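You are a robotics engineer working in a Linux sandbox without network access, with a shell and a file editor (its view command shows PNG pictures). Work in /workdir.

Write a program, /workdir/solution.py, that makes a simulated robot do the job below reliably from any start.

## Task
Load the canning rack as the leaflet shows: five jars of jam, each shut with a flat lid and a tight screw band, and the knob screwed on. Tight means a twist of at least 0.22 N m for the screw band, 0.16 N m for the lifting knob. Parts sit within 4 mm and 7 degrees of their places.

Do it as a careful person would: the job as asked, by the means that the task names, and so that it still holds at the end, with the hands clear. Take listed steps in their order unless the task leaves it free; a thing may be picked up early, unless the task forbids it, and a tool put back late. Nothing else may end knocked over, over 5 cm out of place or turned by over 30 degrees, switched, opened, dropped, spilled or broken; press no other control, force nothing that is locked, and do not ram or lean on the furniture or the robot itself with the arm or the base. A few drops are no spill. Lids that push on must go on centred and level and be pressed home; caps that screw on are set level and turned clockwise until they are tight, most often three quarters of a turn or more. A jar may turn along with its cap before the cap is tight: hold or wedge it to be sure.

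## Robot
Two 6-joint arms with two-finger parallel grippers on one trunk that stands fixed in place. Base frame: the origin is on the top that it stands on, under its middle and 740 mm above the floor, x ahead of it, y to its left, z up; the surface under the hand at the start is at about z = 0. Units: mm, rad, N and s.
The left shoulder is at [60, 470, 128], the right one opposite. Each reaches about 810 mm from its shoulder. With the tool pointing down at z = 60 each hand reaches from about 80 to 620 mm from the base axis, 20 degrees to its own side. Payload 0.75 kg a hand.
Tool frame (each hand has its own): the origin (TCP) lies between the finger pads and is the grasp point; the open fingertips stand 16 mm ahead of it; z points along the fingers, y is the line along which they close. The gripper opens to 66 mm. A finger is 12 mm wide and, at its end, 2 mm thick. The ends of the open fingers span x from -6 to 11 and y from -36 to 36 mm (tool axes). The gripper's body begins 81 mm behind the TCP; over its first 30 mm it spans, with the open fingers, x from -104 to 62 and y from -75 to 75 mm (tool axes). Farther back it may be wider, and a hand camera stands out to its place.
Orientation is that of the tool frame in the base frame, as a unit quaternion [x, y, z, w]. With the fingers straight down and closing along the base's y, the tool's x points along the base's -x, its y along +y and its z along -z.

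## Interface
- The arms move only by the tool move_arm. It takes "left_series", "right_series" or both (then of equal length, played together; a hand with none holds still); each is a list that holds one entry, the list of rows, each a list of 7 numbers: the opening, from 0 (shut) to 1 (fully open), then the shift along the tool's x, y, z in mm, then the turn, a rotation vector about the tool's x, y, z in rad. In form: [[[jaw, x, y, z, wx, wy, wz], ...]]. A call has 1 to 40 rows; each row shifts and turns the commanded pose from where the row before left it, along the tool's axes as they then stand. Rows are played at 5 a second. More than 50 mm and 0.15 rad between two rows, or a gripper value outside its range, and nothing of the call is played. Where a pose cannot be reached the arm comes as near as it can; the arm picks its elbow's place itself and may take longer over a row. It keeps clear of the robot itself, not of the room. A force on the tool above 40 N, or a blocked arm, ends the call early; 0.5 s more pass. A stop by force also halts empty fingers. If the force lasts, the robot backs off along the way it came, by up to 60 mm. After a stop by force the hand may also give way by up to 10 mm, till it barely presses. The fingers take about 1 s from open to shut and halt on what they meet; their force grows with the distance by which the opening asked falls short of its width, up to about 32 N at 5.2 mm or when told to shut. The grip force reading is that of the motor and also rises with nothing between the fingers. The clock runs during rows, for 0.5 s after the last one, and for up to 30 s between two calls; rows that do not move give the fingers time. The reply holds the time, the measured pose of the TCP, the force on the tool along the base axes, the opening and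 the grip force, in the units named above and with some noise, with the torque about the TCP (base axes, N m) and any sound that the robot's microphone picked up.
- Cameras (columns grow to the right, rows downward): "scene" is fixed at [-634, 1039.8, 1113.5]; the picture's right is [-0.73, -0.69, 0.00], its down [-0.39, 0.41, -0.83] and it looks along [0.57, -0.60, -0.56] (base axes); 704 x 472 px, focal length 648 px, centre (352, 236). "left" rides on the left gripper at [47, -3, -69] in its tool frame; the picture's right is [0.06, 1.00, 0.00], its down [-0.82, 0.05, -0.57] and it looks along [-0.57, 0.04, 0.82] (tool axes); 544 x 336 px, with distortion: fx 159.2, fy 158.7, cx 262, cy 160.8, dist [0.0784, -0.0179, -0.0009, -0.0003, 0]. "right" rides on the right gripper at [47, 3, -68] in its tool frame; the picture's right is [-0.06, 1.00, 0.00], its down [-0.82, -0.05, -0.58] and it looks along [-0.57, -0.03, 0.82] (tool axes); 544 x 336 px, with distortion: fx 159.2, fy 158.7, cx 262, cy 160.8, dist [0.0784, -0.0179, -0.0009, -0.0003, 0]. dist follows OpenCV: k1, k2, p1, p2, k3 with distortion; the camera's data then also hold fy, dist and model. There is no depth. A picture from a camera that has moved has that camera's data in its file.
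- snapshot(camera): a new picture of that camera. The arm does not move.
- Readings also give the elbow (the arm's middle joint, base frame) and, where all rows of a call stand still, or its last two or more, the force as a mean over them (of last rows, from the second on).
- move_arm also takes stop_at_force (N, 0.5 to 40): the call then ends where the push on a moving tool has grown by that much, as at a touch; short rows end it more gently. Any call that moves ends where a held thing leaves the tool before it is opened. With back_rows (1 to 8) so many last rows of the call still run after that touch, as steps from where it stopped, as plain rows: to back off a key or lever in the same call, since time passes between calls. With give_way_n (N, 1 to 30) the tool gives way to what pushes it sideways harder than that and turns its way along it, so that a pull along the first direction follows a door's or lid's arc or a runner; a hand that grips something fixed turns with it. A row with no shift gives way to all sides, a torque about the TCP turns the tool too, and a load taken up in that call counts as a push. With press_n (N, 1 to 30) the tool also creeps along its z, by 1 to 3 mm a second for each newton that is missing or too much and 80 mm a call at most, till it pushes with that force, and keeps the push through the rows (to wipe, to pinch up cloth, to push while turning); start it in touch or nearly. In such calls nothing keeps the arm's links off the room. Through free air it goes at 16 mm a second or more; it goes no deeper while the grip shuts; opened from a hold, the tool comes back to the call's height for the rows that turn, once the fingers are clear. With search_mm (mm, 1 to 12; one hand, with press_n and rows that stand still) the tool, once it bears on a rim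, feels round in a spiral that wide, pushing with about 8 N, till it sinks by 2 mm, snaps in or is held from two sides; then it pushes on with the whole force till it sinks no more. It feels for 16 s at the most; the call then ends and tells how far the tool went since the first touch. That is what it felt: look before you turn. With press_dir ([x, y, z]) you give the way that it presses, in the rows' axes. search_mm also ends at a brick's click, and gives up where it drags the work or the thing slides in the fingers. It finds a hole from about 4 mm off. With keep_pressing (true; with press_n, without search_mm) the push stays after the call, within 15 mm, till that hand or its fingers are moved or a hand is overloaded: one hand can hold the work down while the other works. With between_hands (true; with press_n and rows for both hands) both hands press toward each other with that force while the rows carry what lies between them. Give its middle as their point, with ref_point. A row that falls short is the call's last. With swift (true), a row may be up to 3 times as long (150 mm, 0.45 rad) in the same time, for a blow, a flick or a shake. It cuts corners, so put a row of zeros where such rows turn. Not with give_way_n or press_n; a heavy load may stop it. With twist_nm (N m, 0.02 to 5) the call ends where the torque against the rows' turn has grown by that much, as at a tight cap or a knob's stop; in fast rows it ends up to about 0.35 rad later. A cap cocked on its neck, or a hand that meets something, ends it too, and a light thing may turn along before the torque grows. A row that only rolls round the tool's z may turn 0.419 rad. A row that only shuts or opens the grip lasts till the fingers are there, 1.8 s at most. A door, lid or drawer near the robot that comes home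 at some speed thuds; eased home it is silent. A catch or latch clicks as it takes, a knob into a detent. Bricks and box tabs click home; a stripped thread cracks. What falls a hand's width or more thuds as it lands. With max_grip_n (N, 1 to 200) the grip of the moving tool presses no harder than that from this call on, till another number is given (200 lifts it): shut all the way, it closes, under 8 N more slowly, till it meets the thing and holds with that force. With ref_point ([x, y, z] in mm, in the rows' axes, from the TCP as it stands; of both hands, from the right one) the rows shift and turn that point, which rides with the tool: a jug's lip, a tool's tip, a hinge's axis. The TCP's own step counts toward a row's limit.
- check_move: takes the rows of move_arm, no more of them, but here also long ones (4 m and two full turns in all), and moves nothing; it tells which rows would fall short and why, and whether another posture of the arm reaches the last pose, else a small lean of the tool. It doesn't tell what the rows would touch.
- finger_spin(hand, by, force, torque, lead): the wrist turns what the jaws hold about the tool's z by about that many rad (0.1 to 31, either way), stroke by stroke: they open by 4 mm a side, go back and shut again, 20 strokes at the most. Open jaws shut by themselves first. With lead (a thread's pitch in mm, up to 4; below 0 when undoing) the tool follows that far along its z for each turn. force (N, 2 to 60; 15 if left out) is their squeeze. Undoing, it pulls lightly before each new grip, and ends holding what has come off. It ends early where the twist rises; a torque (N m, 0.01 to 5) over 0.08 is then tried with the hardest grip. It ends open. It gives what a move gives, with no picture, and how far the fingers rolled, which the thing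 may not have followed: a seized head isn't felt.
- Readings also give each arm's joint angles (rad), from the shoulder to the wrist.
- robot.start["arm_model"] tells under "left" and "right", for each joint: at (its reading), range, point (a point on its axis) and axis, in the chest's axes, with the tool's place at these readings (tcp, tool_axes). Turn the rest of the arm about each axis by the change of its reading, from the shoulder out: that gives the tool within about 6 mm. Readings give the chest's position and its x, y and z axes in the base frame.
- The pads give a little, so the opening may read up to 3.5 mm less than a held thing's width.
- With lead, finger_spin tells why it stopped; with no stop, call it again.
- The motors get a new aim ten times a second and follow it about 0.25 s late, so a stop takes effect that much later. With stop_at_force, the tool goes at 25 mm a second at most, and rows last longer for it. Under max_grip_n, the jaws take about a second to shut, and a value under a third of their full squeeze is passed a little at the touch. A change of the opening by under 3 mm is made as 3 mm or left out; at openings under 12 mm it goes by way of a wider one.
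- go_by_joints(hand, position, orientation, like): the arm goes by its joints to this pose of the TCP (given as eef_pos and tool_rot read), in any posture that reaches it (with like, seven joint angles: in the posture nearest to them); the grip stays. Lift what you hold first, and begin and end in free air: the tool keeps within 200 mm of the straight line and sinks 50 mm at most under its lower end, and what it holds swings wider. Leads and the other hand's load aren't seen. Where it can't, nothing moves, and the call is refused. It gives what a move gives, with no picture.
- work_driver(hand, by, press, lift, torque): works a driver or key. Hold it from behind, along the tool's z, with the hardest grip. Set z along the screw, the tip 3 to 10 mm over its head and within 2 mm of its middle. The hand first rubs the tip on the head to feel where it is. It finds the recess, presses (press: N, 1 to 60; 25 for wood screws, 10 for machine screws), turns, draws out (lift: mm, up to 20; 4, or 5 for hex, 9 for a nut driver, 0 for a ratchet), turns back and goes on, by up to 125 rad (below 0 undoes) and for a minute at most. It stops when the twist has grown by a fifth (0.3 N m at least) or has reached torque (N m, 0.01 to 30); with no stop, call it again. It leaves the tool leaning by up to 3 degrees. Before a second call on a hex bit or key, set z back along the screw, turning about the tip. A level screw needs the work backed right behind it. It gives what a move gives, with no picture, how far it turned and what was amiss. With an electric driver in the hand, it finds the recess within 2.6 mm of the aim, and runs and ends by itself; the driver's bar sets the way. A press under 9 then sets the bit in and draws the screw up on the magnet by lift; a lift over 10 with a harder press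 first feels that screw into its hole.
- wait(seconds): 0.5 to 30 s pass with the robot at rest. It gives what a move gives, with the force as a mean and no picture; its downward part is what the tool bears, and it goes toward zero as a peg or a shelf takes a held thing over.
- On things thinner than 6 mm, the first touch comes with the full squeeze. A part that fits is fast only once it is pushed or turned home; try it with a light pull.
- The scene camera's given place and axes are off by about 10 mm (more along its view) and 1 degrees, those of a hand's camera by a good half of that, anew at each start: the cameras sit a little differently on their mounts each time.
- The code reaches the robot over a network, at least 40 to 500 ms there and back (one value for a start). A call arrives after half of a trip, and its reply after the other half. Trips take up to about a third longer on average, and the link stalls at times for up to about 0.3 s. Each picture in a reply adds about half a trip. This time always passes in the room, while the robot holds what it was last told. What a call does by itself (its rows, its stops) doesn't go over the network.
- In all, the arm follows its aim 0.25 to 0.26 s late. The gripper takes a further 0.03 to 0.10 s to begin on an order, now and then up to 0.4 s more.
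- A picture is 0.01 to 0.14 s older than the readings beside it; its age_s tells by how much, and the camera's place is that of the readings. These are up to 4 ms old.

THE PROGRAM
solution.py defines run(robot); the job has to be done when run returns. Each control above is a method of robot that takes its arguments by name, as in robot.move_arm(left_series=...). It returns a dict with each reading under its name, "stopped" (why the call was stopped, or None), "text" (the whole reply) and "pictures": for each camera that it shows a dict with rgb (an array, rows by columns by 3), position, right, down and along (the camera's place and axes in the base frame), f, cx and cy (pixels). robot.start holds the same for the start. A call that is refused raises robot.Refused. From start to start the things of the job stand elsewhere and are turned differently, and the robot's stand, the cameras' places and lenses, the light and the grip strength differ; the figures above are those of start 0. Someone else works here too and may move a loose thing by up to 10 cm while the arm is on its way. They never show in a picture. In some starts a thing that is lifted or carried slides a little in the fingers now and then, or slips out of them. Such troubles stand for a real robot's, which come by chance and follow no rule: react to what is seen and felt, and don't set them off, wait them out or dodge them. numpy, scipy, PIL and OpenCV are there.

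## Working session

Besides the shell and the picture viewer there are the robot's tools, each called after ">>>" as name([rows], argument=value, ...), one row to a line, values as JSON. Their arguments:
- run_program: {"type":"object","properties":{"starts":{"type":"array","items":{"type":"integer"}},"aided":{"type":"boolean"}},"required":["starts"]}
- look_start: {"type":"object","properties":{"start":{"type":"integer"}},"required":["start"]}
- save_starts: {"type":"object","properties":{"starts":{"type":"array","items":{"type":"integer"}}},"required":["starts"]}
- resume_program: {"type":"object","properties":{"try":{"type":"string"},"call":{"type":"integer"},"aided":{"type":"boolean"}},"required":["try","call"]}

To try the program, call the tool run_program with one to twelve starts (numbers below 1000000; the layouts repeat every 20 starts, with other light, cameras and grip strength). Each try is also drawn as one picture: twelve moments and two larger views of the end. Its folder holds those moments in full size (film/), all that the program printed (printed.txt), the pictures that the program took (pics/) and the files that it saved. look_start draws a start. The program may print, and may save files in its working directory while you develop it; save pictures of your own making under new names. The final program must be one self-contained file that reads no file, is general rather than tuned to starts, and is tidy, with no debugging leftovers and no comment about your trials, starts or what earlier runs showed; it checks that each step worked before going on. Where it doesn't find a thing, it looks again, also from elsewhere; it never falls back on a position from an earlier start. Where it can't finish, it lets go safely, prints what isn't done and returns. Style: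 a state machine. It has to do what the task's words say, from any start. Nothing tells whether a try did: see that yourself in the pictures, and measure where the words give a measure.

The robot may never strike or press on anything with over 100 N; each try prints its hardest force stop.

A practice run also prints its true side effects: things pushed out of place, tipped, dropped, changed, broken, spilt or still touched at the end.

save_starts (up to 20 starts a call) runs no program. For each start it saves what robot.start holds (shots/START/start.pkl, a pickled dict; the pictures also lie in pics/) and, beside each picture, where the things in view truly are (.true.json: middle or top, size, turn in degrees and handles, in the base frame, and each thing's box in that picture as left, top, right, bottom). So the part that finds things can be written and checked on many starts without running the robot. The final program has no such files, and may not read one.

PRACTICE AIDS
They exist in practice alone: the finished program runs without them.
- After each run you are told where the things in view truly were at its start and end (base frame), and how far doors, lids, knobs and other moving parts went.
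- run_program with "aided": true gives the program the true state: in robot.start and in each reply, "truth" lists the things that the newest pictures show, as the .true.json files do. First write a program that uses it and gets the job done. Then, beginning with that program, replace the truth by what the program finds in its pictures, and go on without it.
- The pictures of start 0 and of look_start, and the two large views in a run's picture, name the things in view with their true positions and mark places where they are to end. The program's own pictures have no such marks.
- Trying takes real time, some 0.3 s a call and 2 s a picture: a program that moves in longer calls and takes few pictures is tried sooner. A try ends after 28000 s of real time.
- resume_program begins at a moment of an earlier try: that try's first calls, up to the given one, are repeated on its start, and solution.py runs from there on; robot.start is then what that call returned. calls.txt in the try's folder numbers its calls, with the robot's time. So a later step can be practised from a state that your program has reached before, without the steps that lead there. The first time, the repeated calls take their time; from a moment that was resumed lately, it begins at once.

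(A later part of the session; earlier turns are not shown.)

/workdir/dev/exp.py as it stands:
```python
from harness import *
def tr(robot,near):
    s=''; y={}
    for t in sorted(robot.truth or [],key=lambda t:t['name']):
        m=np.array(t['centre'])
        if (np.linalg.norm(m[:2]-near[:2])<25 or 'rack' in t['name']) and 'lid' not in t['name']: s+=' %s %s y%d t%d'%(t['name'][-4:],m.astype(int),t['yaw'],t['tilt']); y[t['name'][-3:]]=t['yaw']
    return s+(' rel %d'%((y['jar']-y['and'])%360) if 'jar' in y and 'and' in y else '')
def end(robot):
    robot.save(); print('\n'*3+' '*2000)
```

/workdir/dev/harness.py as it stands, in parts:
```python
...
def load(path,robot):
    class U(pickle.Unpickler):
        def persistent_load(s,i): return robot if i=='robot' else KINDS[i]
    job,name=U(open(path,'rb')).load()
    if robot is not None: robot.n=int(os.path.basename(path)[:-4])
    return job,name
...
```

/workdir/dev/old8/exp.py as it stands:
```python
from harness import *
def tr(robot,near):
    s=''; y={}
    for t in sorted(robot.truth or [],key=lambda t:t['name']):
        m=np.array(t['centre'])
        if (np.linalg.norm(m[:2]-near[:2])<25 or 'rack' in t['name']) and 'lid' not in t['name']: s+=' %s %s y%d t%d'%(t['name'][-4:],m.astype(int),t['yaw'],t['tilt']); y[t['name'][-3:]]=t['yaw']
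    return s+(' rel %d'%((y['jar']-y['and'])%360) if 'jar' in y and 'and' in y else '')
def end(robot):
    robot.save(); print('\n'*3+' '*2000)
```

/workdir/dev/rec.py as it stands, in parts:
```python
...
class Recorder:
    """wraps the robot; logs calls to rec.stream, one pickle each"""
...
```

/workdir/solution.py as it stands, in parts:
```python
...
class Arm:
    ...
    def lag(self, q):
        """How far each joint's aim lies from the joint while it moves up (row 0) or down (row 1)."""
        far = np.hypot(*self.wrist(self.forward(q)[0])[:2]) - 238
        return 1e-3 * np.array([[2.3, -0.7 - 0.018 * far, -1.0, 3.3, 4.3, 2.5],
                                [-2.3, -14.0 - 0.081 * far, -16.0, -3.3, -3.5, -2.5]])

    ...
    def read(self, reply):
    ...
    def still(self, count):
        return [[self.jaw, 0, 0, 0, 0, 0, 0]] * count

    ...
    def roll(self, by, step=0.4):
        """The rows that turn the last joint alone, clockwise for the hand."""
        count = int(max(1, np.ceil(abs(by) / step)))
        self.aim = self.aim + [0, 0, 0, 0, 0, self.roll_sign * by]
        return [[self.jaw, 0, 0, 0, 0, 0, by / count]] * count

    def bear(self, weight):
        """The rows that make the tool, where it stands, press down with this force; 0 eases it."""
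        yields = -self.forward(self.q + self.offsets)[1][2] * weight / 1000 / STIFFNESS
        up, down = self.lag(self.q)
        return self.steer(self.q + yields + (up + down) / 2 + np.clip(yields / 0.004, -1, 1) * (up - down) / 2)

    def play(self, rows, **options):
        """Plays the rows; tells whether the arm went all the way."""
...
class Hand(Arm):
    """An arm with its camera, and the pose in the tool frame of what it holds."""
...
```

>>> run_program(starts=[272,273,274,275,276,277,278,279,280,281,282,283])

```text
start 272: the program ran to its end; ended at 1660 s after 895 calls; force stops 0; side effects: none; picture: runs/052_start272/film.png
truly, at the start (base frame, mm): canning rack middle [330.0, -71.0, 50.0], turned -101.0 degrees; canning jar middle [230.0, -257.0, 41.0], turned 86.0 degrees; flat lid middle [248.0, 113.0, 19.0], turned 88.0 degrees; canning jar middle [316.0, -264.0, 41.0], turned 86.0 degrees; flat lid middle [332.0, 111.0, 19.0], turned 88.0 degrees; canning jar middle [402.0, -270.0, 41.0], turned 86.0 degrees; flat lid middle [416.0, 108.0, 19.0], turned 88.0 degrees; canning jar middle [187.0, -367.0, 41.0], turned -28.0 degrees; flat lid middle [251.0, 195.0, 19.0], turned 88.0 degrees; canning jar middle [300.0, -388.0, 41.0], turned -146.0 degrees; flat lid middle [335.0, 193.0, 19.0], turned 88.0 degrees; screw band middle [253.0, 277.0, 16.0], turned 88.0 degrees; screw band middle [337.0, 275.0, 16.0], turned 88.0 degrees; screw band middle [433.0, 226.0, 16.0], turned 74.0 degrees; screw band middle [256.0, 359.0, 16.0], turned 88.0 degrees; screw band middle [455.0, 355.0, 16.0], turned -144.0 degrees
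truly, at the end (base frame, mm): canning rack middle [207.0, -34.0, 50.0], turned -115.0 degrees; canning jar middle [255.0, 15.0, 39.0], turned -6.0 degrees; flat lid middle [139.0, -48.0, 72.0], turned -66.0 degrees; canning jar middle [173.0, 26.0, 39.0], turned 51.0 degrees; flat lid middle [255.0, 15.0, 72.0], turned -46.0 degrees; canning jar middle [269.0, -63.0, 39.0], turned 10.0 degrees; flat lid middle [172.0, 26.0, 72.0], turned -72.0 degrees; canning jar middle [139.0, -48.0, 39.0], turned -146.0 degrees; flat lid middle [198.0, -101.0, 72.0], turned -88.0 degrees; canning jar middle [198.0, -102.0, 39.0], turned 145.0 degrees; flat lid middle [269.0, -63.0, 72.0], turned -62.0 degrees; screw band middle [198.0, -102.0, 69.0], turned -148.0 degrees; screw band middle [269.0, -63.0, 69.0], turned 178.0 degrees; screw band middle [139.0, -48.0, 69.0], turned 174.0 degrees; screw band middle [173.0, 26.0, 69.0], turned -164.0 degrees; screw band middle [255.0, 15.0, 69.0], turned -81.0 degrees
place: the band doesn't go over the lid
Done: five jars are shut tight in the rack, and the knob is screwed on.

start 273: the program ran to its end; ended at 1463 s after 740 calls; force stops 1, the hardest at 40 N; side effects: none; picture: runs/052_start273/film.png
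truly, at the start (base frame, mm): canning rack middle [383.0, -65.0, 50.0], turned -93.0 degrees; canning jar middle [292.0, -277.0, 41.0], turned -146.0 degrees; flat lid middle [295.0, 102.0, 19.0], turned 95.0 degrees; canning jar middle [393.0, -266.0, 41.0], turned 81.0 degrees; flat lid middle [378.0, 109.0, 19.0], turned 95.0 degrees; canning jar middle [478.0, -279.0, 41.0], turned 81.0 degrees; flat lid middle [462.0, 116.0, 19.0], turned 95.0 degrees; canning jar middle [243.0, -385.0, 38.0], turned 46.0 degrees; flat lid middle [288.0, 184.0, 19.0], turned 95.0 degrees; canning jar middle [380.0, -351.0, 41.0], turned 81.0 degrees; flat lid middle [372.0, 191.0, 19.0], turned 95.0 degrees; screw band middle [474.0, 197.0, 16.0], turned -50.0 degrees; screw band middle [310.0, 272.0, 16.0], turned 168.0 degrees; screw band middle [473.0, 297.0, 16.0], turned -120.0 degrees; screw band middle [282.0, 377.0, 16.0], turned -171.0 degrees; screw band middle [435.0, 404.0, 14.0], turned 140.0 degrees
truly, at the end (base frame, mm): canning rack middle [207.0, -31.0, 50.0], turned -113.0 degrees; canning jar middle [253.0, 22.0, 39.0], turned 113.0 degrees; flat lid middle [139.0, -48.0, 72.0], turned -40.0 degrees; canning jar middle [171.0, 29.0, 39.0], turned -33.0 degrees; flat lid middle [253.0, 23.0, 72.0], turned -52.0 degrees; canning jar middle [202.0, -100.0, 39.0], turned 4.0 degrees; flat lid middle [171.0, 29.0, 72.0], turned -53.0 degrees; canning jar middle [272.0, -58.0, 39.0], turned -1.0 degrees; flat lid middle [202.0, -100.0, 72.0], turned -40.0 degrees; canning jar middle [140.0, -47.0, 39.0], turned -2.0 degrees; flat lid middle [271.0, -59.0, 72.0], turned -63.0 degrees; screw band middle [253.0, 22.0, 69.0], turned 66.0 degrees; screw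 band middle [202.0, -100.0, 69.0], turned -71.0 degrees; screw band middle [171.0, 29.0, 69.0], turned 1.0 degrees; screw band middle [272.0, -58.0, 69.0], turned -79.0 degrees; screw band middle [140.0, -47.0, 69.0], turned -125.0 degrees
place: the right arm can't reach [209. -31. 159.]
recover: the right arm can't carry the knob to [ 447. -385.   67.]
recover: the right arm can't carry the knob to [ 447. -385.   67.]
recover: the right arm can't carry the knob to [ 447. -385.   67.]
recover: the right arm can't carry the knob to [ 447. -385.   67.]
recover: the right arm can't carry the knob to [ 447. -385.   67.]
recover: the right arm can't carry the knob to [ 447. -385.   67.]
recover: the right arm can't carry the knob to [ 447. -385.   67.]
recover: the right arm can't carry the knob to [ 447. -385.   67.]
recover: the right arm can't carry the knob to [ 447. -385.   67.]
recover: the right arm can't carry the knob to [ 447. -385.   67.]
Not done: the knob isn't screwed tight.

start 274: the program ran to its end; ended at 1500 s after 824 calls; force stops 0; side effects: none; picture: runs/052_start274/film.png
truly, at the start (base frame, mm): canning rack middle [261.0, -72.0, 50.0], turned -97.0 degrees; canning jar middle [116.0, -250.0, 37.0], turned 138.0 degrees; flat lid middle [200.0, 102.0, 19.0], turned 89.0 degrees; canning jar middle [262.0, -251.0, 41.0], turned 90.0 degrees; flat lid middle [284.0, 99.0, 19.0], turned 89.0 degrees; canning jar middle [348.0, -251.0, 41.0], turned 90.0 degrees; flat lid middle [368.0, 97.0, 19.0], turned 89.0 degrees; canning jar middle [177.0, -338.0, 41.0], turned 90.0 degrees; flat lid middle [202.0, 183.0, 19.0], turned 89.0 degrees; canning jar middle [263.0, -337.0, 41.0], turned 90.0 degrees; flat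 lid middle [286.0, 181.0, 19.0], turned 89.0 degrees; screw band middle [205.0, 255.0, 16.0], turned -85.0 degrees; screw band middle [288.0, 263.0, 16.0], turned 89.0 degrees; screw band middle [395.0, 278.0, 16.0], turned 82.0 degrees; screw band middle [206.0, 347.0, 16.0], turned 89.0 degrees; screw band middle [362.0, 386.0, 14.0], turned -45.0 degrees
truly, at the end (base frame, mm): canning rack middle [197.0, -75.0, 50.0], turned -113.0 degrees; canning jar middle [128.0, -91.0, 39.0], turned 108.0 degrees; flat lid middle [198.0, -100.0, 23.0], turned 98.0 degrees; canning jar middle [242.0, -21.0, 39.0], turned 121.0 degrees; flat lid middle [132.0, -94.0, 74.0], turned 89.0 degrees; canning jar middle [161.0, -16.0, 39.0], turned 177.0 degrees; flat lid middle [165.0, -19.0, 74.0], turned 84.0 degrees; canning jar middle [261.0, -101.0, 39.0], turned -166.0 degrees; flat lid middle [246.0, -22.0, 74.0], turned 83.0 degrees; canning jar middle [190.0, -145.0, 39.0], turned 101.0 degrees; flat lid middle [262.0, -102.0, 72.0], turned 68.0 degrees; screw band middle [205.0, 252.0, 16.0], turned -83.0 degrees; screw band middle [293.0, 265.0, 16.0], turned 83.0 degrees; screw band middle [399.0, 275.0, 16.0], turned 82.0 degrees; screw band middle [210.0, 345.0, 16.0], turned 89.0 degrees; screw band middle [366.0, 385.0, 14.0], turned -44.0 degrees
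fit_arms: the sightings of the rack don't agree
fit_arms: the sightings of the rack don't agree
fit_arms: the sightings of the rack don't agree
fit_arms: the sightings of the rack don't agree
centre_lid: the right arm stopped on its way: stopped in row 3 (right hand): the held thing left the tool; the commanded pose is now the measured one
centre_lid: the right arm stopped on its way: stopped in row 3 (right hand): the held thing left the tool; the commanded pose is now the measured one
place: the band doesn't go over the lid
centre_lid: the right arm stopped on its way: stopped in row 3 (right hand): the held thing left the tool; the commanded pose is now the measured one
place: the band doesn't go over the lid
centre_lid: the right arm stopped on its way: stopped in row 3 (right hand): the held thing left the tool; the commanded pose is now the measured one
inspect: the lid doesn't show in its place
find: no loose lid is to be seen within reach
find: no loose lid is to be seen within reach
find: no loose lid is to be seen within reach
find: no loose lid is to be seen within reach
Not done: 1 of the 5 lids aren't on.
Not done: 5 of the 5 bands aren't on.
Not done: 5 of the 5 bands aren't tight.
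Not done: the knob isn't screwed tight.

start 275: the program ran to its end; ended at 1874 s after 1006 calls; force stops 0; side effects: none; picture: runs/052_start275/film.png
truly, at the start (base frame, mm): canning rack middle [325.0, -15.0, 50.0], turned -90.0 degrees; canning jar middle [249.0, -170.0, 41.0], turned -53.0 degrees; flat lid middle [243.0, 151.0, 19.0], turned 87.0 degrees; canning jar middle [363.0, -215.0, 41.0], turned 17.0 degrees; flat lid middle [326.0, 147.0, 19.0], turned 87.0 degrees; canning jar middle [344.0, -336.0, 39.0], turned -101.0 degrees; flat lid middle [410.0, 143.0, 19.0], turned 87.0 degrees; canning jar middle [235.0, -346.0, 37.0], turned 22.0 degrees; flat lid middle [247.0, 233.0, 19.0], turned 87.0 degrees; canning jar middle [446.0, -345.0, 37.0], turned 109.0 degrees; flat lid middle [330.0, 229.0, 19.0], turned 87.0 degrees; screw band middle [250.0, 315.0, 16.0], turned 87.0 degrees; screw band middle [334.0, 311.0, 16.0], turned 87.0 degrees; screw band middle [419.0, 340.0, 16.0], turned 133.0 degrees; screw band middle [254.0, 397.0, 16.0], turned 87.0 degrees; screw band middle [338.0, 393.0, 16.0], turned 87.0 degrees
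truly, at the end (base frame, mm): canning rack middle [204.0, -46.0, 50.0], turned -117.0 degrees; canning jar middle [253.0, 3.0, 39.0], turned -177.0 degrees; flat lid middle [267.0, -76.0, 72.0], turned -45.0 degrees; canning jar middle [172.0, 16.0, 39.0], turned -47.0 degrees; flat lid middle [193.0, -114.0, 72.0], turned -58.0 degrees; canning jar middle [137.0, -56.0, 39.0], turned 172.0 degrees; flat lid middle [172.0, 16.0, 72.0], turned -68.0 degrees; canning jar middle [267.0, -76.0, 39.0], turned -25.0 degrees; flat lid middle [252.0, 3.0, 72.0], turned -40.0 degrees; canning jar middle [194.0, -114.0, 39.0], turned 38.0 degrees; flat lid middle [137.0, -56.0, 72.0], turned -81.0 degrees; screw band middle [194.0, -114.0, 69.0], turned -175.0 degrees; screw band middle [267.0, -76.0, 69.0], turned -160.0 degrees; screw band middle [137.0, -56.0, 69.0], turned -130.0 degrees; screw band middle [172.0, 16.0, 69.0], turned 174.0 degrees; screw band middle [253.0, 3.0, 69.0], turned 167.0 degrees
fetch_rack: the rack isn't where it was
tighten: a band didn't come tight
tighten: a band didn't come tight
tighten: a band didn't come tight
tighten: a band didn't come tight
tighten: a band didn't come tight
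tighten: a band didn't come tight
Done: five jars are shut tight in the rack, and the knob is screwed on.

start 276: the program ran to its end; ended at 2008 s after 1053 calls; force stops 0; side effects: none; picture: runs/052_start276/film.png
truly, at the start (base frame, mm): canning rack middle [226.0, -37.0, 50.0], turned 0.0 degrees; canning jar middle [445.0, -346.0, 37.0], turned -34.0 degrees; flat lid middle [233.0, 164.0, 19.0], turned 83.0 degrees; canning jar middle [315.0, -211.0, 41.0], turned 96.0 degrees; flat lid middle [316.0, 153.0, 19.0], turned 83.0 degrees; canning jar middle [400.0, -203.0, 41.0], turned 96.0 degrees; flat lid middle [399.0, 143.0, 19.0], turned 83.0 degrees; canning jar middle [238.0, -305.0, 41.0], turned 96.0 degrees; flat lid middle [243.0, 245.0, 19.0], turned 83.0 degrees; canning jar middle [354.0, -311.0, 41.0], turned 0.0 degrees; flat lid middle [326.0, 235.0, 19.0], turned 83.0 degrees; screw band middle [264.0, 343.0, 16.0], turned -59.0 degrees; screw band middle [350.0, 348.0, 16.0], turned -6.0 degrees; screw band middle [425.0, 238.0, 16.0], turned 179.0 degrees; screw band middle [345.0, 440.0, 15.0], turned 132.0 degrees; screw band middle [444.0, 376.0, 16.0], turned 173.0 degrees
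truly, at the end (base frame, mm): canning rack middle [207.0, -61.0, 50.0], turned 24.0 degrees; canning jar middle [195.0, -128.0, 39.0], turned 175.0 degrees; canning jar middle [177.0, 1.0, 39.0], turned 34.0 degrees; flat lid middle [195.0, -128.0, 72.0], turned -62.0 degrees; canning jar middle [259.0, -16.0, 39.0], turned -35.0 degrees; flat lid middle [138.0, -67.0, 72.0], turned -65.0 degrees; canning jar middle [138.0, -68.0, 39.0], turned -25.0 degrees; flat lid middle [259.0, -16.0, 72.0], turned -84.0 degrees; canning jar middle [269.0, -95.0, 39.0], turned -81.0 degrees; flat lid middle [268.0, -95.0, 72.0], turned -81.0 degrees; screw band middle [195.0, -128.0, 69.0], turned 30.0 degrees; screw band middle [138.0, -68.0, 69.0], turned 80.0 degrees; screw band middle [269.0, -95.0, 69.0], turned -95.0 degrees; screw band middle [177.0, 1.0, 69.0], turned -155.0 degrees; screw band middle [259.0, -16.0, 69.0], turned -87.0 degrees; lifting knob middle [207.0, -61.0, 105.0], turned 134.0 degrees
place: the right arm stopped on its way: stopped in row 8 (right hand): the held thing left the tool; the commanded pose is now the measured one
stand_up: the right arm stopped on its way: stopped in row 4 (right hand): the held thing left the tool; the commanded pose is now the measured one
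place: the jar doesn't go into its place
inspect: the jar doesn't show in its place
tighten: it found no way there; nothing moved
Done: five jars are shut tight in the rack, and the knob is screwed on.

start 277: the program ran to its end; ended at 1335 s after 765 calls; force stops 0; side effects: none; picture: runs/052_start277/film.png
truly, at the start (base frame, mm): canning rack middle [399.0, -15.0, 50.0], turned -91.0 degrees; canning jar middle [239.0, -174.0, 41.0], turned 29.0 degrees; flat lid middle [291.0, 157.0, 19.0], turned 90.0 degrees; canning jar middle [357.0, -208.0, 41.0], turned 86.0 degrees; flat lid middle [375.0, 157.0, 19.0], turned 90.0 degrees; canning jar middle [457.0, -219.0, 41.0], turned 90.0 degrees; flat lid middle [459.0, 157.0, 19.0], turned 90.0 degrees; canning jar middle [242.0, -343.0, 38.0], turned -175.0 degrees; flat lid middle [291.0, 239.0, 19.0], turned 90.0 degrees; canning jar middle [351.0, -294.0, 41.0], turned 86.0 degrees; flat lid middle [375.0, 239.0, 19.0], turned 90.0 degrees; screw band middle [291.0, 321.0, 16.0], turned 90.0 degrees; screw band middle [375.0, 321.0, 16.0], turned 90.0 degrees; screw band middle [468.0, 231.0, 16.0], turned -20.0 degrees; screw band middle [466.0, 437.0, 16.0], turned 26.0 degrees; screw band middle [267.0, 444.0, 13.0], turned 147.0 degrees
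truly, at the end (base frame, mm): canning rack middle [197.0, -44.0, 50.0], turned -154.0 degrees; canning jar middle [265.0, -36.0, 39.0], turned -126.0 degrees; flat lid middle [265.0, -35.0, 72.0], turned -102.0 degrees; canning jar middle [209.0, 23.0, 39.0], turned -39.0 degrees; flat lid middle [137.0, -11.0, 72.0], turned -105.0 degrees; canning jar middle [137.0, -10.0, 39.0], turned -79.0 degrees; flat lid middle [209.0, 24.0, 72.0], turned -110.0 degrees; canning jar middle [148.0, -92.0, 39.0], turned -10.0 degrees; flat lid middle [148.0, -92.0, 72.0], turned -124.0 degrees; canning jar middle [226.0, -106.0, 39.0], turned -20.0 degrees; flat lid middle [226.0, -107.0, 72.0], turned -114.0 degrees; screw band middle [148.0, -92.0, 69.0], turned 162.0 degrees; screw band middle [226.0, -106.0, 69.0], turned 143.0 degrees; screw band middle [137.0, -10.0, 69.0], turned 61.0 degrees; screw band middle [265.0, -36.0, 69.0], turned 113.0 degrees; screw band middle [209.0, 23.0, 69.0], turned -175.0 degrees
Done: five jars are shut tight in the rack, and the knob is screwed on.

start 278: the program ran to its end; ended at 1350 s after 811 calls; force stops 0; side effects: none; picture: runs/052_start278/film.png
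truly, at the start (base frame, mm): canning rack middle [325.0, -65.0, 50.0], turned -90.0 degrees; canning jar middle [211.0, -259.0, 41.0], turned -133.0 degrees; flat lid middle [253.0, 99.0, 19.0], turned 94.0 degrees; canning jar middle [299.0, -218.0, 41.0], turned 113.0 degrees; flat lid middle [337.0, 105.0, 19.0], turned 94.0 degrees; canning jar middle [439.0, -308.0, 41.0], turned -71.0 degrees; flat lid middle [421.0, 110.0, 19.0], turned 94.0 degrees; canning jar middle [230.0, -348.0, 41.0], turned 93.0 degrees; flat lid middle [248.0, 181.0, 19.0], turned 94.0 degrees; canning jar middle [335.0, -357.0, 41.0], turned -94.0 degrees; flat lid middle [332.0, 186.0, 19.0], turned 94.0 degrees; screw band middle [243.0, 263.0, 16.0], turned 94.0 degrees; screw band middle [331.0, 288.0, 16.0], turned 174.0 degrees; screw band middle [465.0, 251.0, 13.0], turned 171.0 degrees; screw band middle [238.0, 345.0, 16.0], turned 94.0 degrees; screw band middle [415.0, 367.0, 16.0], turned -95.0 degrees
truly, at the end (base frame, mm): canning rack middle [204.0, -56.0, 50.0], turned -114.0 degrees; canning jar middle [169.0, 2.0, 39.0], turned 171.0 degrees; flat lid middle [198.0, -125.0, 72.0], turned -25.0 degrees; canning jar middle [251.0, -6.0, 39.0], turned 4.0 degrees; flat lid middle [267.0, -83.0, 72.0], turned -43.0 degrees; canning jar middle [198.0, -124.0, 39.0], turned -149.0 degrees; flat lid middle [252.0, -7.0, 72.0], turned -50.0 degrees; canning jar middle [267.0, -83.0, 39.0], turned 38.0 degrees; flat lid middle [169.0, 2.0, 72.0], turned -73.0 degrees; canning jar middle [135.0, -70.0, 39.0], turned 171.0 degrees; flat lid middle [135.0, -69.0, 72.0], turned -61.0 degrees; screw band middle [198.0, -124.0, 69.0], turned -128.0 degrees; screw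 band middle [267.0, -83.0, 69.0], turned -126.0 degrees; screw band middle [135.0, -70.0, 69.0], turned -94.0 degrees; screw band middle [251.0, -6.0, 69.0], turned -166.0 degrees; screw band middle [169.0, 2.0, 69.0], turned 14.0 degrees
fetch_rack: the right arm stopped on its way: stopped in row 1 (right hand): the held thing left the tool; the commanded pose is now the measured one
place: the right arm stopped on its way: stopped in row 13 (right hand): the held thing left the tool; the commanded pose is now the measured one
Done: five jars are shut tight in the rack, and the knob is screwed on.

start 279: the program ran to its end; ended at 1461 s after 803 calls; force stops 0; side effects: none; picture: runs/052_start279/film.png
truly, at the start (base frame, mm): canning rack middle [313.0, -58.0, 50.0], turned -90.0 degrees; canning jar middle [234.0, -230.0, 41.0], turned 33.0 degrees; flat lid middle [247.0, 109.0, 19.0], turned 94.0 degrees; canning jar middle [312.0, -258.0, 41.0], turned 81.0 degrees; flat lid middle [331.0, 114.0, 19.0], turned 94.0 degrees; canning jar middle [397.0, -271.0, 41.0], turned 81.0 degrees; flat lid middle [415.0, 119.0, 19.0], turned 94.0 degrees; canning jar middle [196.0, -362.0, 41.0], turned 104.0 degrees; flat lid middle [242.0, 190.0, 19.0], turned 94.0 degrees; canning jar middle [346.0, -386.0, 41.0], turned -14.0 degrees; flat lid middle [326.0, 196.0, 19.0], turned 94.0 degrees; screw band middle [237.0, 272.0, 16.0], turned 94.0 degrees; screw band middle [320.0, 277.0, 16.0], turned 94.0 degrees; screw band middle [451.0, 234.0, 15.0], turned 57.0 degrees; screw band middle [230.0, 380.0, 16.0], turned -177.0 degrees; screw band middle [315.0, 359.0, 16.0], turned 94.0 degrees
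truly, at the end (base frame, mm): canning rack middle [198.0, -48.0, 50.0], turned -116.0 degrees; canning jar middle [246.0, 1.0, 39.0], turned -136.0 degrees; flat lid middle [189.0, -115.0, 72.0], turned -37.0 degrees; canning jar middle [165.0, 13.0, 39.0], turned 55.0 degrees; flat lid middle [262.0, -80.0, 72.0], turned -58.0 degrees; canning jar middle [262.0, -79.0, 39.0], turned 3.0 degrees; flat lid middle [246.0, 1.0, 72.0], turned -52.0 degrees; canning jar middle [130.0, -58.0, 39.0], turned -19.0 degrees; flat lid middle [165.0, 12.0, 72.0], turned -37.0 degrees; canning jar middle [189.0, -116.0, 39.0], turned -84.0 degrees; flat lid middle [130.0, -58.0, 72.0], turned -76.0 degrees; screw band middle [189.0, -116.0, 69.0], turned -141.0 degrees; screw band middle [262.0, -79.0, 69.0], turned 162.0 degrees; screw band middle [130.0, -58.0, 69.0], turned 141.0 degrees; screw band middle [165.0, 13.0, 69.0], turned -69.0 degrees; screw band middle [246.0, 1.0, 69.0], turned -175.0 degrees
pick: the right arm stopped on its way: stopped in row 5 (right hand): the held thing left the tool; the commanded pose is now the measured one
pick: the left arm stopped on its way: stopped in row 5 (left hand): the held thing left the tool; the commanded pose is now the measured one
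Done: five jars are shut tight in the rack, and the knob is screwed on.

start 280: the program ran to its end; ended at 1420 s after 831 calls; force stops 0; side effects: none; picture: runs/052_start280/film.png
truly, at the start (base frame, mm): canning rack middle [404.0, -63.0, 50.0], turned -89.0 degrees; canning jar middle [288.0, -244.0, 41.0], turned 36.0 degrees; flat lid middle [291.0, 107.0, 19.0], turned 90.0 degrees; canning jar middle [383.0, -258.0, 41.0], turned 93.0 degrees; flat lid middle [375.0, 107.0, 19.0], turned 90.0 degrees; canning jar middle [492.0, -277.0, 41.0], turned -81.0 degrees; flat lid middle [459.0, 107.0, 19.0], turned 90.0 degrees; canning jar middle [302.0, -349.0, 41.0], turned 93.0 degrees; flat lid middle [291.0, 189.0, 19.0], turned 90.0 degrees; canning jar middle [388.0, -344.0, 41.0], turned 93.0 degrees; flat lid middle [375.0, 189.0, 19.0], turned 90.0 degrees; screw band middle [326.0, 266.0, 16.0], turned 90.0 degrees; screw band middle [510.0, 205.0, 13.0], turned 21.0 degrees; screw band middle [451.0, 306.0, 16.0], turned -166.0 degrees; screw band middle [461.0, 402.0, 13.0], turned -116.0 degrees; screw band middle [304.0, 370.0, 16.0], turned -16.0 degrees
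truly, at the end (base frame, mm): canning rack middle [208.0, -49.0, 50.0], turned -116.0 degrees; canning jar middle [257.0, 1.0, 39.0], turned -77.0 degrees; flat lid middle [199.0, -117.0, 72.0], turned -89.0 degrees; canning jar middle [176.0, 13.0, 39.0], turned 44.0 degrees; flat lid middle [270.0, -78.0, 72.0], turned -72.0 degrees; canning jar middle [199.0, -117.0, 39.0], turned -163.0 degrees; flat lid middle [256.0, 1.0, 72.0], turned -46.0 degrees; canning jar middle [271.0, -78.0, 39.0], turned 45.0 degrees; flat lid middle [176.0, 13.0, 72.0], turned -53.0 degrees; canning jar middle [141.0, -61.0, 39.0], turned -28.0 degrees; flat lid middle [141.0, -61.0, 72.0], turned -81.0 degrees; screw band middle [271.0, -78.0, 69.0], turned 83.0 degrees; screw band middle [141.0, -61.0, 69.0], turned 113.0 degrees; screw band middle [257.0, 1.0, 69.0], turned -54.0 degrees; screw band middle [176.0, 13.0, 69.0], turned -32.0 degrees; screw band middle [199.0, -117.0, 69.0], turned 40.0 degrees
pick: the band isn't where it was seen
Done: five jars are shut tight in the rack, and the knob is screwed on.

start 281: the program ran to its end; ended at 1304 s after 781 calls; force stops 0; side effects: none; picture: runs/052_start281/film.png
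truly, at the start (base frame, mm): canning rack middle [343.0, -54.0, 50.0], turned -94.0 degrees; canning jar middle [219.0, -230.0, 41.0], turned 155.0 degrees; flat lid middle [228.0, 123.0, 19.0], turned 87.0 degrees; canning jar middle [322.0, -238.0, 41.0], turned 88.0 degrees; flat lid middle [312.0, 118.0, 19.0], turned 87.0 degrees; canning jar middle [440.0, -255.0, 41.0], turned 109.0 degrees; flat lid middle [395.0, 113.0, 19.0], turned 87.0 degrees; canning jar middle [233.0, -320.0, 41.0], turned 88.0 degrees; flat lid middle [233.0, 204.0, 19.0], turned 87.0 degrees; canning jar middle [322.0, -345.0, 41.0], turned -18.0 degrees; flat lid middle [317.0, 199.0, 19.0], turned 87.0 degrees; screw band middle [238.0, 286.0, 16.0], turned 87.0 degrees; screw band middle [314.0, 291.0, 16.0], turned 86.0 degrees; screw band middle [414.0, 212.0, 16.0], turned -145.0 degrees; screw band middle [231.0, 390.0, 16.0], turned 62.0 degrees; screw band middle [418.0, 355.0, 16.0], turned 3.0 degrees
truly, at the end (base frame, mm): canning rack middle [204.0, -45.0, 50.0], turned -117.0 degrees; canning jar middle [253.0, 3.0, 39.0], turned 35.0 degrees; flat lid middle [194.0, -114.0, 72.0], turned -37.0 degrees; canning jar middle [172.0, 15.0, 39.0], turned 47.0 degrees; flat lid middle [266.0, -77.0, 72.0], turned -61.0 degrees; canning jar middle [136.0, -56.0, 39.0], turned -24.0 degrees; flat lid middle [136.0, -55.0, 72.0], turned -82.0 degrees; canning jar middle [267.0, -77.0, 39.0], turned 35.0 degrees; flat lid middle [172.0, 15.0, 72.0], turned -65.0 degrees; canning jar middle [194.0, -115.0, 39.0], turned -99.0 degrees; flat lid middle [252.0, 4.0, 72.0], turned -126.0 degrees; screw band middle [194.0, -115.0, 69.0], turned -136.0 degrees; screw band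 middle [267.0, -77.0, 69.0], turned -172.0 degrees; screw band middle [136.0, -56.0, 69.0], turned -42.0 degrees; screw band middle [172.0, 15.0, 69.0], turned 155.0 degrees; screw band middle [253.0, 3.0, 69.0], turned 108.0 degrees
Done: five jars are shut tight in the rack, and the knob is screwed on.

start 282: the program ran to its end; ended at 1302 s after 784 calls; force stops 0; side effects: none; picture: runs/052_start282/film.png
truly, at the start (base frame, mm): canning rack middle [361.0, -67.0, 50.0], turned -87.0 degrees; canning jar middle [254.0, -260.0, 41.0], turned 153.0 degrees; flat lid middle [301.0, 101.0, 19.0], turned 93.0 degrees; canning jar middle [367.0, -250.0, 41.0], turned 95.0 degrees; flat lid middle [385.0, 105.0, 19.0], turned 93.0 degrees; canning jar middle [484.0, -291.0, 41.0], turned 39.0 degrees; flat lid middle [469.0, 109.0, 19.0], turned 93.0 degrees; canning jar middle [290.0, -344.0, 41.0], turned 95.0 degrees; flat lid middle [297.0, 183.0, 19.0], turned 93.0 degrees; canning jar middle [400.0, -388.0, 39.0], turned 57.0 degrees; flat lid middle [381.0, 187.0, 19.0], turned 93.0 degrees; screw band middle [293.0, 265.0, 16.0], turned 93.0 degrees; screw band middle [377.0, 269.0, 16.0], turned 93.0 degrees; screw band middle [493.0, 255.0, 16.0], turned -99.0 degrees; screw band middle [290.0, 347.0, 16.0], turned 93.0 degrees; screw band middle [374.0, 351.0, 16.0], turned 93.0 degrees
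truly, at the end (base frame, mm): canning rack middle [196.0, -49.0, 50.0], turned -114.0 degrees; canning jar middle [243.0, 1.0, 39.0], turned 45.0 degrees; flat lid middle [162.0, 10.0, 72.0], turned -16.0 degrees; canning jar middle [162.0, 10.0, 39.0], turned 51.0 degrees; flat lid middle [128.0, -64.0, 72.0], turned -78.0 degrees; canning jar middle [128.0, -65.0, 39.0], turned -53.0 degrees; flat lid middle [243.0, 1.0, 72.0], turned -49.0 degrees; canning jar middle [259.0, -78.0, 39.0], turned 53.0 degrees; flat lid middle [190.0, -118.0, 72.0], turned -59.0 degrees; canning jar middle [190.0, -117.0, 39.0], turned 1.0 degrees; flat lid middle [259.0, -78.0, 72.0], turned -58.0 degrees; screw band middle [190.0, -117.0, 69.0], turned -125.0 degrees; screw band middle [259.0, -78.0, 69.0], turned -155.0 degrees; screw band middle [243.0, 1.0, 69.0], turned 16.0 degrees; screw band middle [128.0, -65.0, 69.0], turned 176.0 degrees; screw band middle [162.0, 10.0, 69.0], turned -157.0 degrees
fetch_rack: the right arm stopped on its way: stopped in row 10 (right hand): the held thing left the tool; the commanded pose is now the measured one
Done: five jars are shut tight in the rack, and the knob is screwed on.

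start 283: the program ran to its end; ended at 1395 s after 791 calls; force stops 0; side effects: none; picture: runs/052_start283/film.png
truly, at the start (base frame, mm): canning rack middle [371.0, -35.0, 50.0], turned -93.0 degrees; canning jar middle [286.0, -203.0, 41.0], turned 88.0 degrees; flat lid middle [297.0, 154.0, 19.0], turned 87.0 degrees; canning jar middle [372.0, -206.0, 41.0], turned 88.0 degrees; flat lid middle [381.0, 149.0, 19.0], turned 87.0 degrees; canning jar middle [458.0, -209.0, 41.0], turned 88.0 degrees; flat lid middle [465.0, 145.0, 19.0], turned 87.0 degrees; canning jar middle [260.0, -317.0, 41.0], turned 20.0 degrees; flat lid middle [301.0, 235.0, 19.0], turned 87.0 degrees; canning jar middle [381.0, -333.0, 41.0], turned 56.0 degrees; flat lid middle [385.0, 231.0, 19.0], turned 87.0 degrees; screw band middle [305.0, 317.0, 16.0], turned 87.0 degrees; screw band middle [389.0, 313.0, 16.0], turned 87.0 degrees; screw band middle [510.0, 274.0, 16.0], turned -118.0 degrees; screw band middle [310.0, 399.0, 16.0], turned 87.0 degrees; screw band middle [396.0, 439.0, 14.0], turned 66.0 degrees
truly, at the end (base frame, mm): canning rack middle [212.0, -47.0, 50.0], turned -124.0 degrees; canning jar middle [267.0, -4.0, 39.0], turned -24.0 degrees; flat lid middle [144.0, -49.0, 72.0], turned -73.0 degrees; canning jar middle [188.0, 17.0, 39.0], turned 65.0 degrees; flat lid middle [195.0, -112.0, 72.0], turned -107.0 degrees; canning jar middle [144.0, -49.0, 39.0], turned -46.0 degrees; flat lid middle [189.0, 16.0, 72.0], turned -65.0 degrees; canning jar middle [271.0, -84.0, 39.0], turned -48.0 degrees; flat lid middle [270.0, -84.0, 72.0], turned -73.0 degrees; canning jar middle [195.0, -112.0, 39.0], turned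 -39.0 degrees; flat lid middle [268.0, -4.0, 72.0], turned -74.0 degrees; screw band middle [271.0, -84.0, 69.0], turned 171.0 degrees; screw band middle [144.0, -49.0, 69.0], turned -168.0 degrees; screw band middle [267.0, -4.0, 69.0], turned -1.0 degrees; screw band middle [195.0, -112.0, 69.0], turned 141.0 degrees; screw band middle [188.0, 17.0, 69.0], turned 123.0 degrees
tighten: it found no way there; nothing moved
examine_knob: the knob isn't where it was seen
Done: five jars are shut tight in the rack, and the knob is screwed on.
```

```bash
cd /workdir
tail -32 runs/052_start273/calls.txt | awk '{printf "%s:%s%s ", $1,$2,($4=="snapshot"?"S":($4=="move_arm"?"":$4))}'; echo; ls runs/052_start273/pics/*.png | tail -12 | sed 's/.*\///' | tr '\n' ' '; python3 - <<'EOF'
import cv2,numpy as np,json,glob
t=[]
for f in sorted(glob.glob('runs/052_start273/pics/*.png'))[-12:]:
    im=cv2.imread(f); j=json.load(open(f[:-4]+'.json'))
    im=cv2.resize(im,None,fx=.75,fy=.75,interpolation=cv2.INTER_AREA)
    cv2.putText(im,f"{f.split('/')[-1][:5]} {[round(v) for v in j['position']]}",(5,240),0,.55,(255,255,255),2); t.append(im)
last=[cv2.resize(cv2.imread(f),(408,252)) for f in sorted(glob.glob('runs/052_start273/film/*'))[-2:]]
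t=t[:2]+t[-4:]+last
cv2.imwrite('v/a.png',np.vstack([np.hstack(t[i:i+4]) for i in range(0,8,4)]))
EOF
```

```text
709:1419.1S 710:1420.8 711:1422.0 712:1422.3S 713:1424.1 714:1425.2 715:1425.5S 716:1427.3 717:1428.4 718:1428.8S 719:1430.5 720:1431.6 721:1432.0S 722:1433.8 723:1434.9 724:1435.3S 725:1437.0 726:1438.1 727:1438.5S 728:1440.2 729:1441.3 730:1441.7S 731:1443.4 732:1444.5 733:1444.9S 734:1446.7 735:1447.7 736:1448.2S 737:1450.7 738:1453.0 739:1462.0 740:1463.2 
758_right.png 760_right.png 772_right.png 775_right.png 778_right.png 781_right.png 784_right.png 787_right.png 790_right.png 793_right.png 796_right.png 799_right.png 
```

View /workdir/v/a.png

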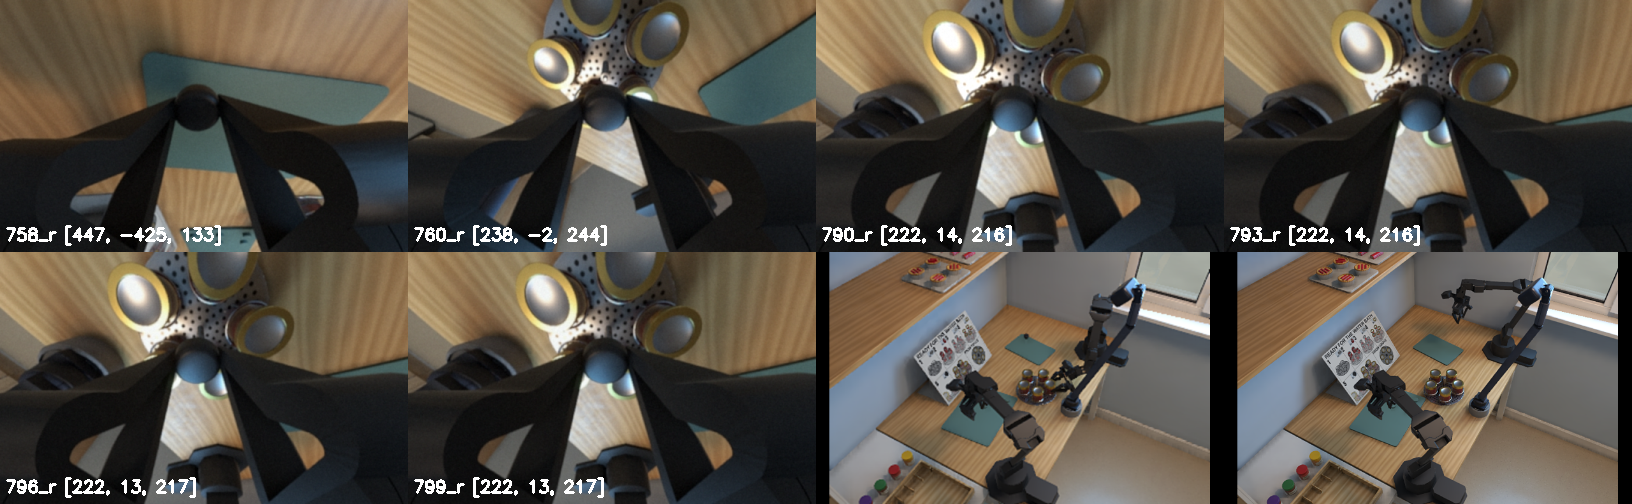

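```bash
cd /workdir && sed -n 690,709p runs/052_start273/calls.txt | awk '{printf "%s:%s%s ", $1,$2,($4=="snapshot"?"S":($4=="move_arm"?"":$4))}'; cat > dev/probe.py <<'EOF'
def run(robot):
    print('\n'.join(l for l in robot.start['text'].splitlines() if not l.startswith(('left','chest'))))
EOF
cp dev/probe.py solution.py
```

```text
690:1384.6 691:1386.3 692:1388.0 693:1390.3 694:1392.2 695:1392.5S 696:1401.5 697:1401.9S 698:1404.5 699:1406.2 700:1407.7 701:1409.2 702:1410.7 703:1412.4 704:1413.6 705:1415.2 706:1416.5 707:1417.5 708:1418.6 709:1419.1S 
```

>>> resume_program(try="052_start273", call=705)

```text
start 273: the program ran to its end; ended at 1415 s after 0 calls; force stops 1, the hardest at 40 N; side effects: jam knob is still touched; picture: runs/053_start273/film.png
truly, at the start (base frame, mm): canning rack middle [383.0, -65.0, 50.0], turned -93.0 degrees; canning jar middle [292.0, -277.0, 41.0], turned -146.0 degrees; flat lid middle [295.0, 102.0, 19.0], turned 95.0 degrees; canning jar middle [393.0, -266.0, 41.0], turned 81.0 degrees; flat lid middle [378.0, 109.0, 19.0], turned 95.0 degrees; canning jar middle [478.0, -279.0, 41.0], turned 81.0 degrees; flat lid middle [462.0, 116.0, 19.0], turned 95.0 degrees; canning jar middle [243.0, -385.0, 38.0], turned 46.0 degrees; flat lid middle [288.0, 184.0, 19.0], turned 95.0 degrees; canning jar middle [380.0, -351.0, 41.0], turned 81.0 degrees; flat lid middle [372.0, 191.0, 19.0], turned 95.0 degrees; screw band middle [474.0, 197.0, 16.0], turned -50.0 degrees; screw band middle [310.0, 272.0, 16.0], turned 168.0 degrees; screw band middle [473.0, 297.0, 16.0], turned -120.0 degrees; screw band middle [282.0, 377.0, 16.0], turned -171.0 degrees; screw band middle [435.0, 404.0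, 14.0], turned 140.0 degrees
truly, at the end (base frame, mm): canning rack middle [207.0, -31.0, 50.0], turned -113.0 degrees; canning jar middle [253.0, 22.0, 39.0], turned 113.0 degrees; flat lid middle [139.0, -48.0, 72.0], turned -40.0 degrees; canning jar middle [171.0, 29.0, 39.0], turned -33.0 degrees; flat lid middle [253.0, 23.0, 72.0], turned -52.0 degrees; canning jar middle [202.0, -100.0, 39.0], turned 4.0 degrees; flat lid middle [171.0, 29.0, 72.0], turned -53.0 degrees; canning jar middle [272.0, -58.0, 39.0], turned -1.0 degrees; flat lid middle [202.0, -100.0, 72.0], turned -40.0 degrees; canning jar middle [140.0, -47.0, 39.0], turned -2.0 degrees; flat lid middle [271.0, -59.0, 72.0], turned -63.0 degrees; screw band middle [253.0, 22.0, 69.0], turned 66.0 degrees; screw band middle [202.0, -100.0, 69.0], turned -71.0 degrees; screw band middle [171.0, 29.0, 69.0], turned 1.0 degrees; screw band middle [272.0, -58.0, 69.0], turned -79.0 degrees; screw band middle [140.0, -47.0, 69.0], turned -125.0 degrees
time: 1415.2
right_eef_pos: [203.4, -26.2, 137.1]
right_tool_rot: [0.936, 0.351, 0.015, -0.03]
right_contact_force: [0.7, 2.4, -5.3]
right_mean force: [0.72, 1.68, -5.26]
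right_moment: [-0.17, -0.03, 0.02]
right_width: 30.5
right_finger_force: 32.5
right_joint angles: [1.253, 0.347, 0.0, 1.403, 0.014, 1.325, -2.613]
right_elbow: [109.8, -320.1, 390.1]
right joints allow a turn about the tool's z of: [5.585, -0.349]
stops so far: 1, the hardest at 40 N
```

>>> save_starts(starts=[273,274,275])

```text
shots/273: start.pkl, pics/000_scene.true.json, pics/000_right.true.json, pics/000_left.true.json
shots/274: start.pkl, pics/000_scene.true.json, pics/000_right.true.json, pics/000_left.true.json
shots/275: start.pkl, pics/000_scene.true.json, pics/000_right.true.json, pics/000_left.true.json
```

```bash
cd /workdir && cat > dev/probe.py <<'EOF'
import sys,glob; sys.path.insert(0,'/workdir/dev')
from exp import *
def run(robot):
    now=robot.start; robot=Recorder(robot); robot.start=pickle.load(open('/workdir/shots/273/start.pkl','rb'))
    h=Hand(robot,'right'); h.read(now); h.jaw=0.0; h.aim=h.q+h.lag(h.q).mean(0)
    def show(t): r=h.reply; print(t,r['right_eef_pos'],r['right_contact_force'],r['right_moment'],r['right_joint angles'],r['stopped'] and r['stopped'][:20])
    show('start'); print(now['text'][-300:])
    cv2.imwrite('probe.png',robot.snapshot(camera='right')['pictures']['right']['rgb'][...,::-1])
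    h.play(h.bear(4)); show('bear')
    for i in range(4):
        h.play(h.roll(0.4)); show('roll')
    h.play(h.bear(-6)+h.still(2)); show('pull')
    print(' '*300+'.')
EOF
cp dev/probe.py solution.py
```

```text
(no output)
```

>>> resume_program(try="052_start273", call=703)

```text
start 273: the program ran to its end; ended at 1420 s after 7 calls; force stops 0; side effects: jam knob is still touched; picture: runs/055_start273/film.png
truly, at the start (base frame, mm): canning rack middle [383.0, -65.0, 50.0], turned -93.0 degrees; canning jar middle [292.0, -277.0, 41.0], turned -146.0 degrees; flat lid middle [295.0, 102.0, 19.0], turned 95.0 degrees; canning jar middle [393.0, -266.0, 41.0], turned 81.0 degrees; flat lid middle [378.0, 109.0, 19.0], turned 95.0 degrees; canning jar middle [478.0, -279.0, 41.0], turned 81.0 degrees; flat lid middle [462.0, 116.0, 19.0], turned 95.0 degrees; canning jar middle [243.0, -385.0, 38.0], turned 46.0 degrees; flat lid middle [288.0, 184.0, 19.0], turned 95.0 degrees; canning jar middle [380.0, -351.0, 41.0], turned 81.0 degrees; flat lid middle [372.0, 191.0, 19.0], turned 95.0 degrees; screw band middle [474.0, 197.0, 16.0], turned -50.0 degrees; screw band middle [310.0, 272.0, 16.0], turned 168.0 degrees; screw band middle [473.0, 297.0, 16.0], turned -120.0 degrees; screw band middle [282.0, 377.0, 16.0], turned -171.0 degrees; screw band middle [435.0, 404.0, 14.0], turned 140.0 degrees
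truly, at the end (base frame, mm): canning rack middle [207.0, -32.0, 50.0], turned -112.0 degrees; canning jar middle [253.0, 21.0, 39.0], turned 111.0 degrees; flat lid middle [140.0, -48.0, 72.0], turned -40.0 degrees; canning jar middle [171.0, 28.0, 39.0], turned -35.0 degrees; flat lid middle [253.0, 21.0, 72.0], turned -53.0 degrees; canning jar middle [202.0, -100.0, 39.0], turned 4.0 degrees; flat lid middle [171.0, 29.0, 72.0], turned -55.0 degrees; canning jar middle [272.0, -58.0, 39.0], turned -1.0 degrees; flat lid middle [202.0, -100.0, 72.0], turned -40.0 degrees; canning jar middle [140.0, -48.0, 39.0], turned -2.0 degrees; flat lid middle [271.0, -59.0, 72.0], turned -63.0 degrees; screw band middle [253.0, 21.0, 69.0], turned 64.0 degrees; screw band middle [202.0, -100.0, 69.0], turned -71.0 degrees; screw band middle [171.0, 28.0, 69.0], turned -1.0 degrees; screw band middle [272.0, -58.0, 69.0], turned -79.0 degrees; screw band middle [140.0, -48.0, 69.0], turned -125.0 degrees
start [202.7, -28.6, 124.6] [-0.4, -0.2, 7.6] [-0.2, -0.04, 0.02] [1.251, 0.365, 0.0, 1.417, 0.014, 1.319, -2.613] None
: 30.2
right_finger_force: 32.5
right_joint angles: [1.251, 0.365, 0.0, 1.417, 0.014, 1.319, -2.613]
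right_elbow: [110.8, -315.1, 387.1]
right joints allow a turn about the tool's z of: [5.585, -0.349]
chest position: [-0.2, 0.0, 128.1]
chest axes: [[1.0, 0.0, 0.0], [0.0, 1.0, 0.0], [0.0, 0.0, 1.0]]
bear [202.4, -29.2, 122.2] [-3.1, -5.7, 15.2] [0.04, -0.02, -0.02] [1.251, 0.37, 0.0, 1.417, 0.014, 1.323, -2.613] None
roll [202.1, -28.6, 122.4] [-1.7, -5.3, 14.3] [-0.08, -0.02, 0.02] [1.253, 0.37, 0.0, 1.415, 0.012, 1.323, -2.22] None
roll [202.1, -28.0, 122.3] [-2.8, -5.0, 13.9] [-0.05, -0.1, 0.04] [1.255, 0.372, 0.0, 1.415, 0.012, 1.321, -1.819] None
roll [202.3, -27.3, 122.3] [-1.7, -5.2, 14.5] [0.0, -0.07, 0.02] [1.255, 0.374, 0.0, 1.412, 0.01, 1.323, -1.417] None
roll [202.7, -26.8, 122.3] [0.8, 2.2, 15.1] [-0.25, -0.05, 0.01] [1.255, 0.374, 0.0, 1.412, 0.01, 1.319, -1.021] None
pull [202.7, -26.8, 122.4] [-1.9, -6.5, -6.2] [-0.17, -0.06, 0.01] [1.255, 0.374, 0.0, 1.41, 0.009, 1.321, -1.016] None
                                                                                                                                                                                                                                                                                                            .
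```

```bash
cd /workdir && cp dev/final_052.py solution.py
```

```text
(no output)
```

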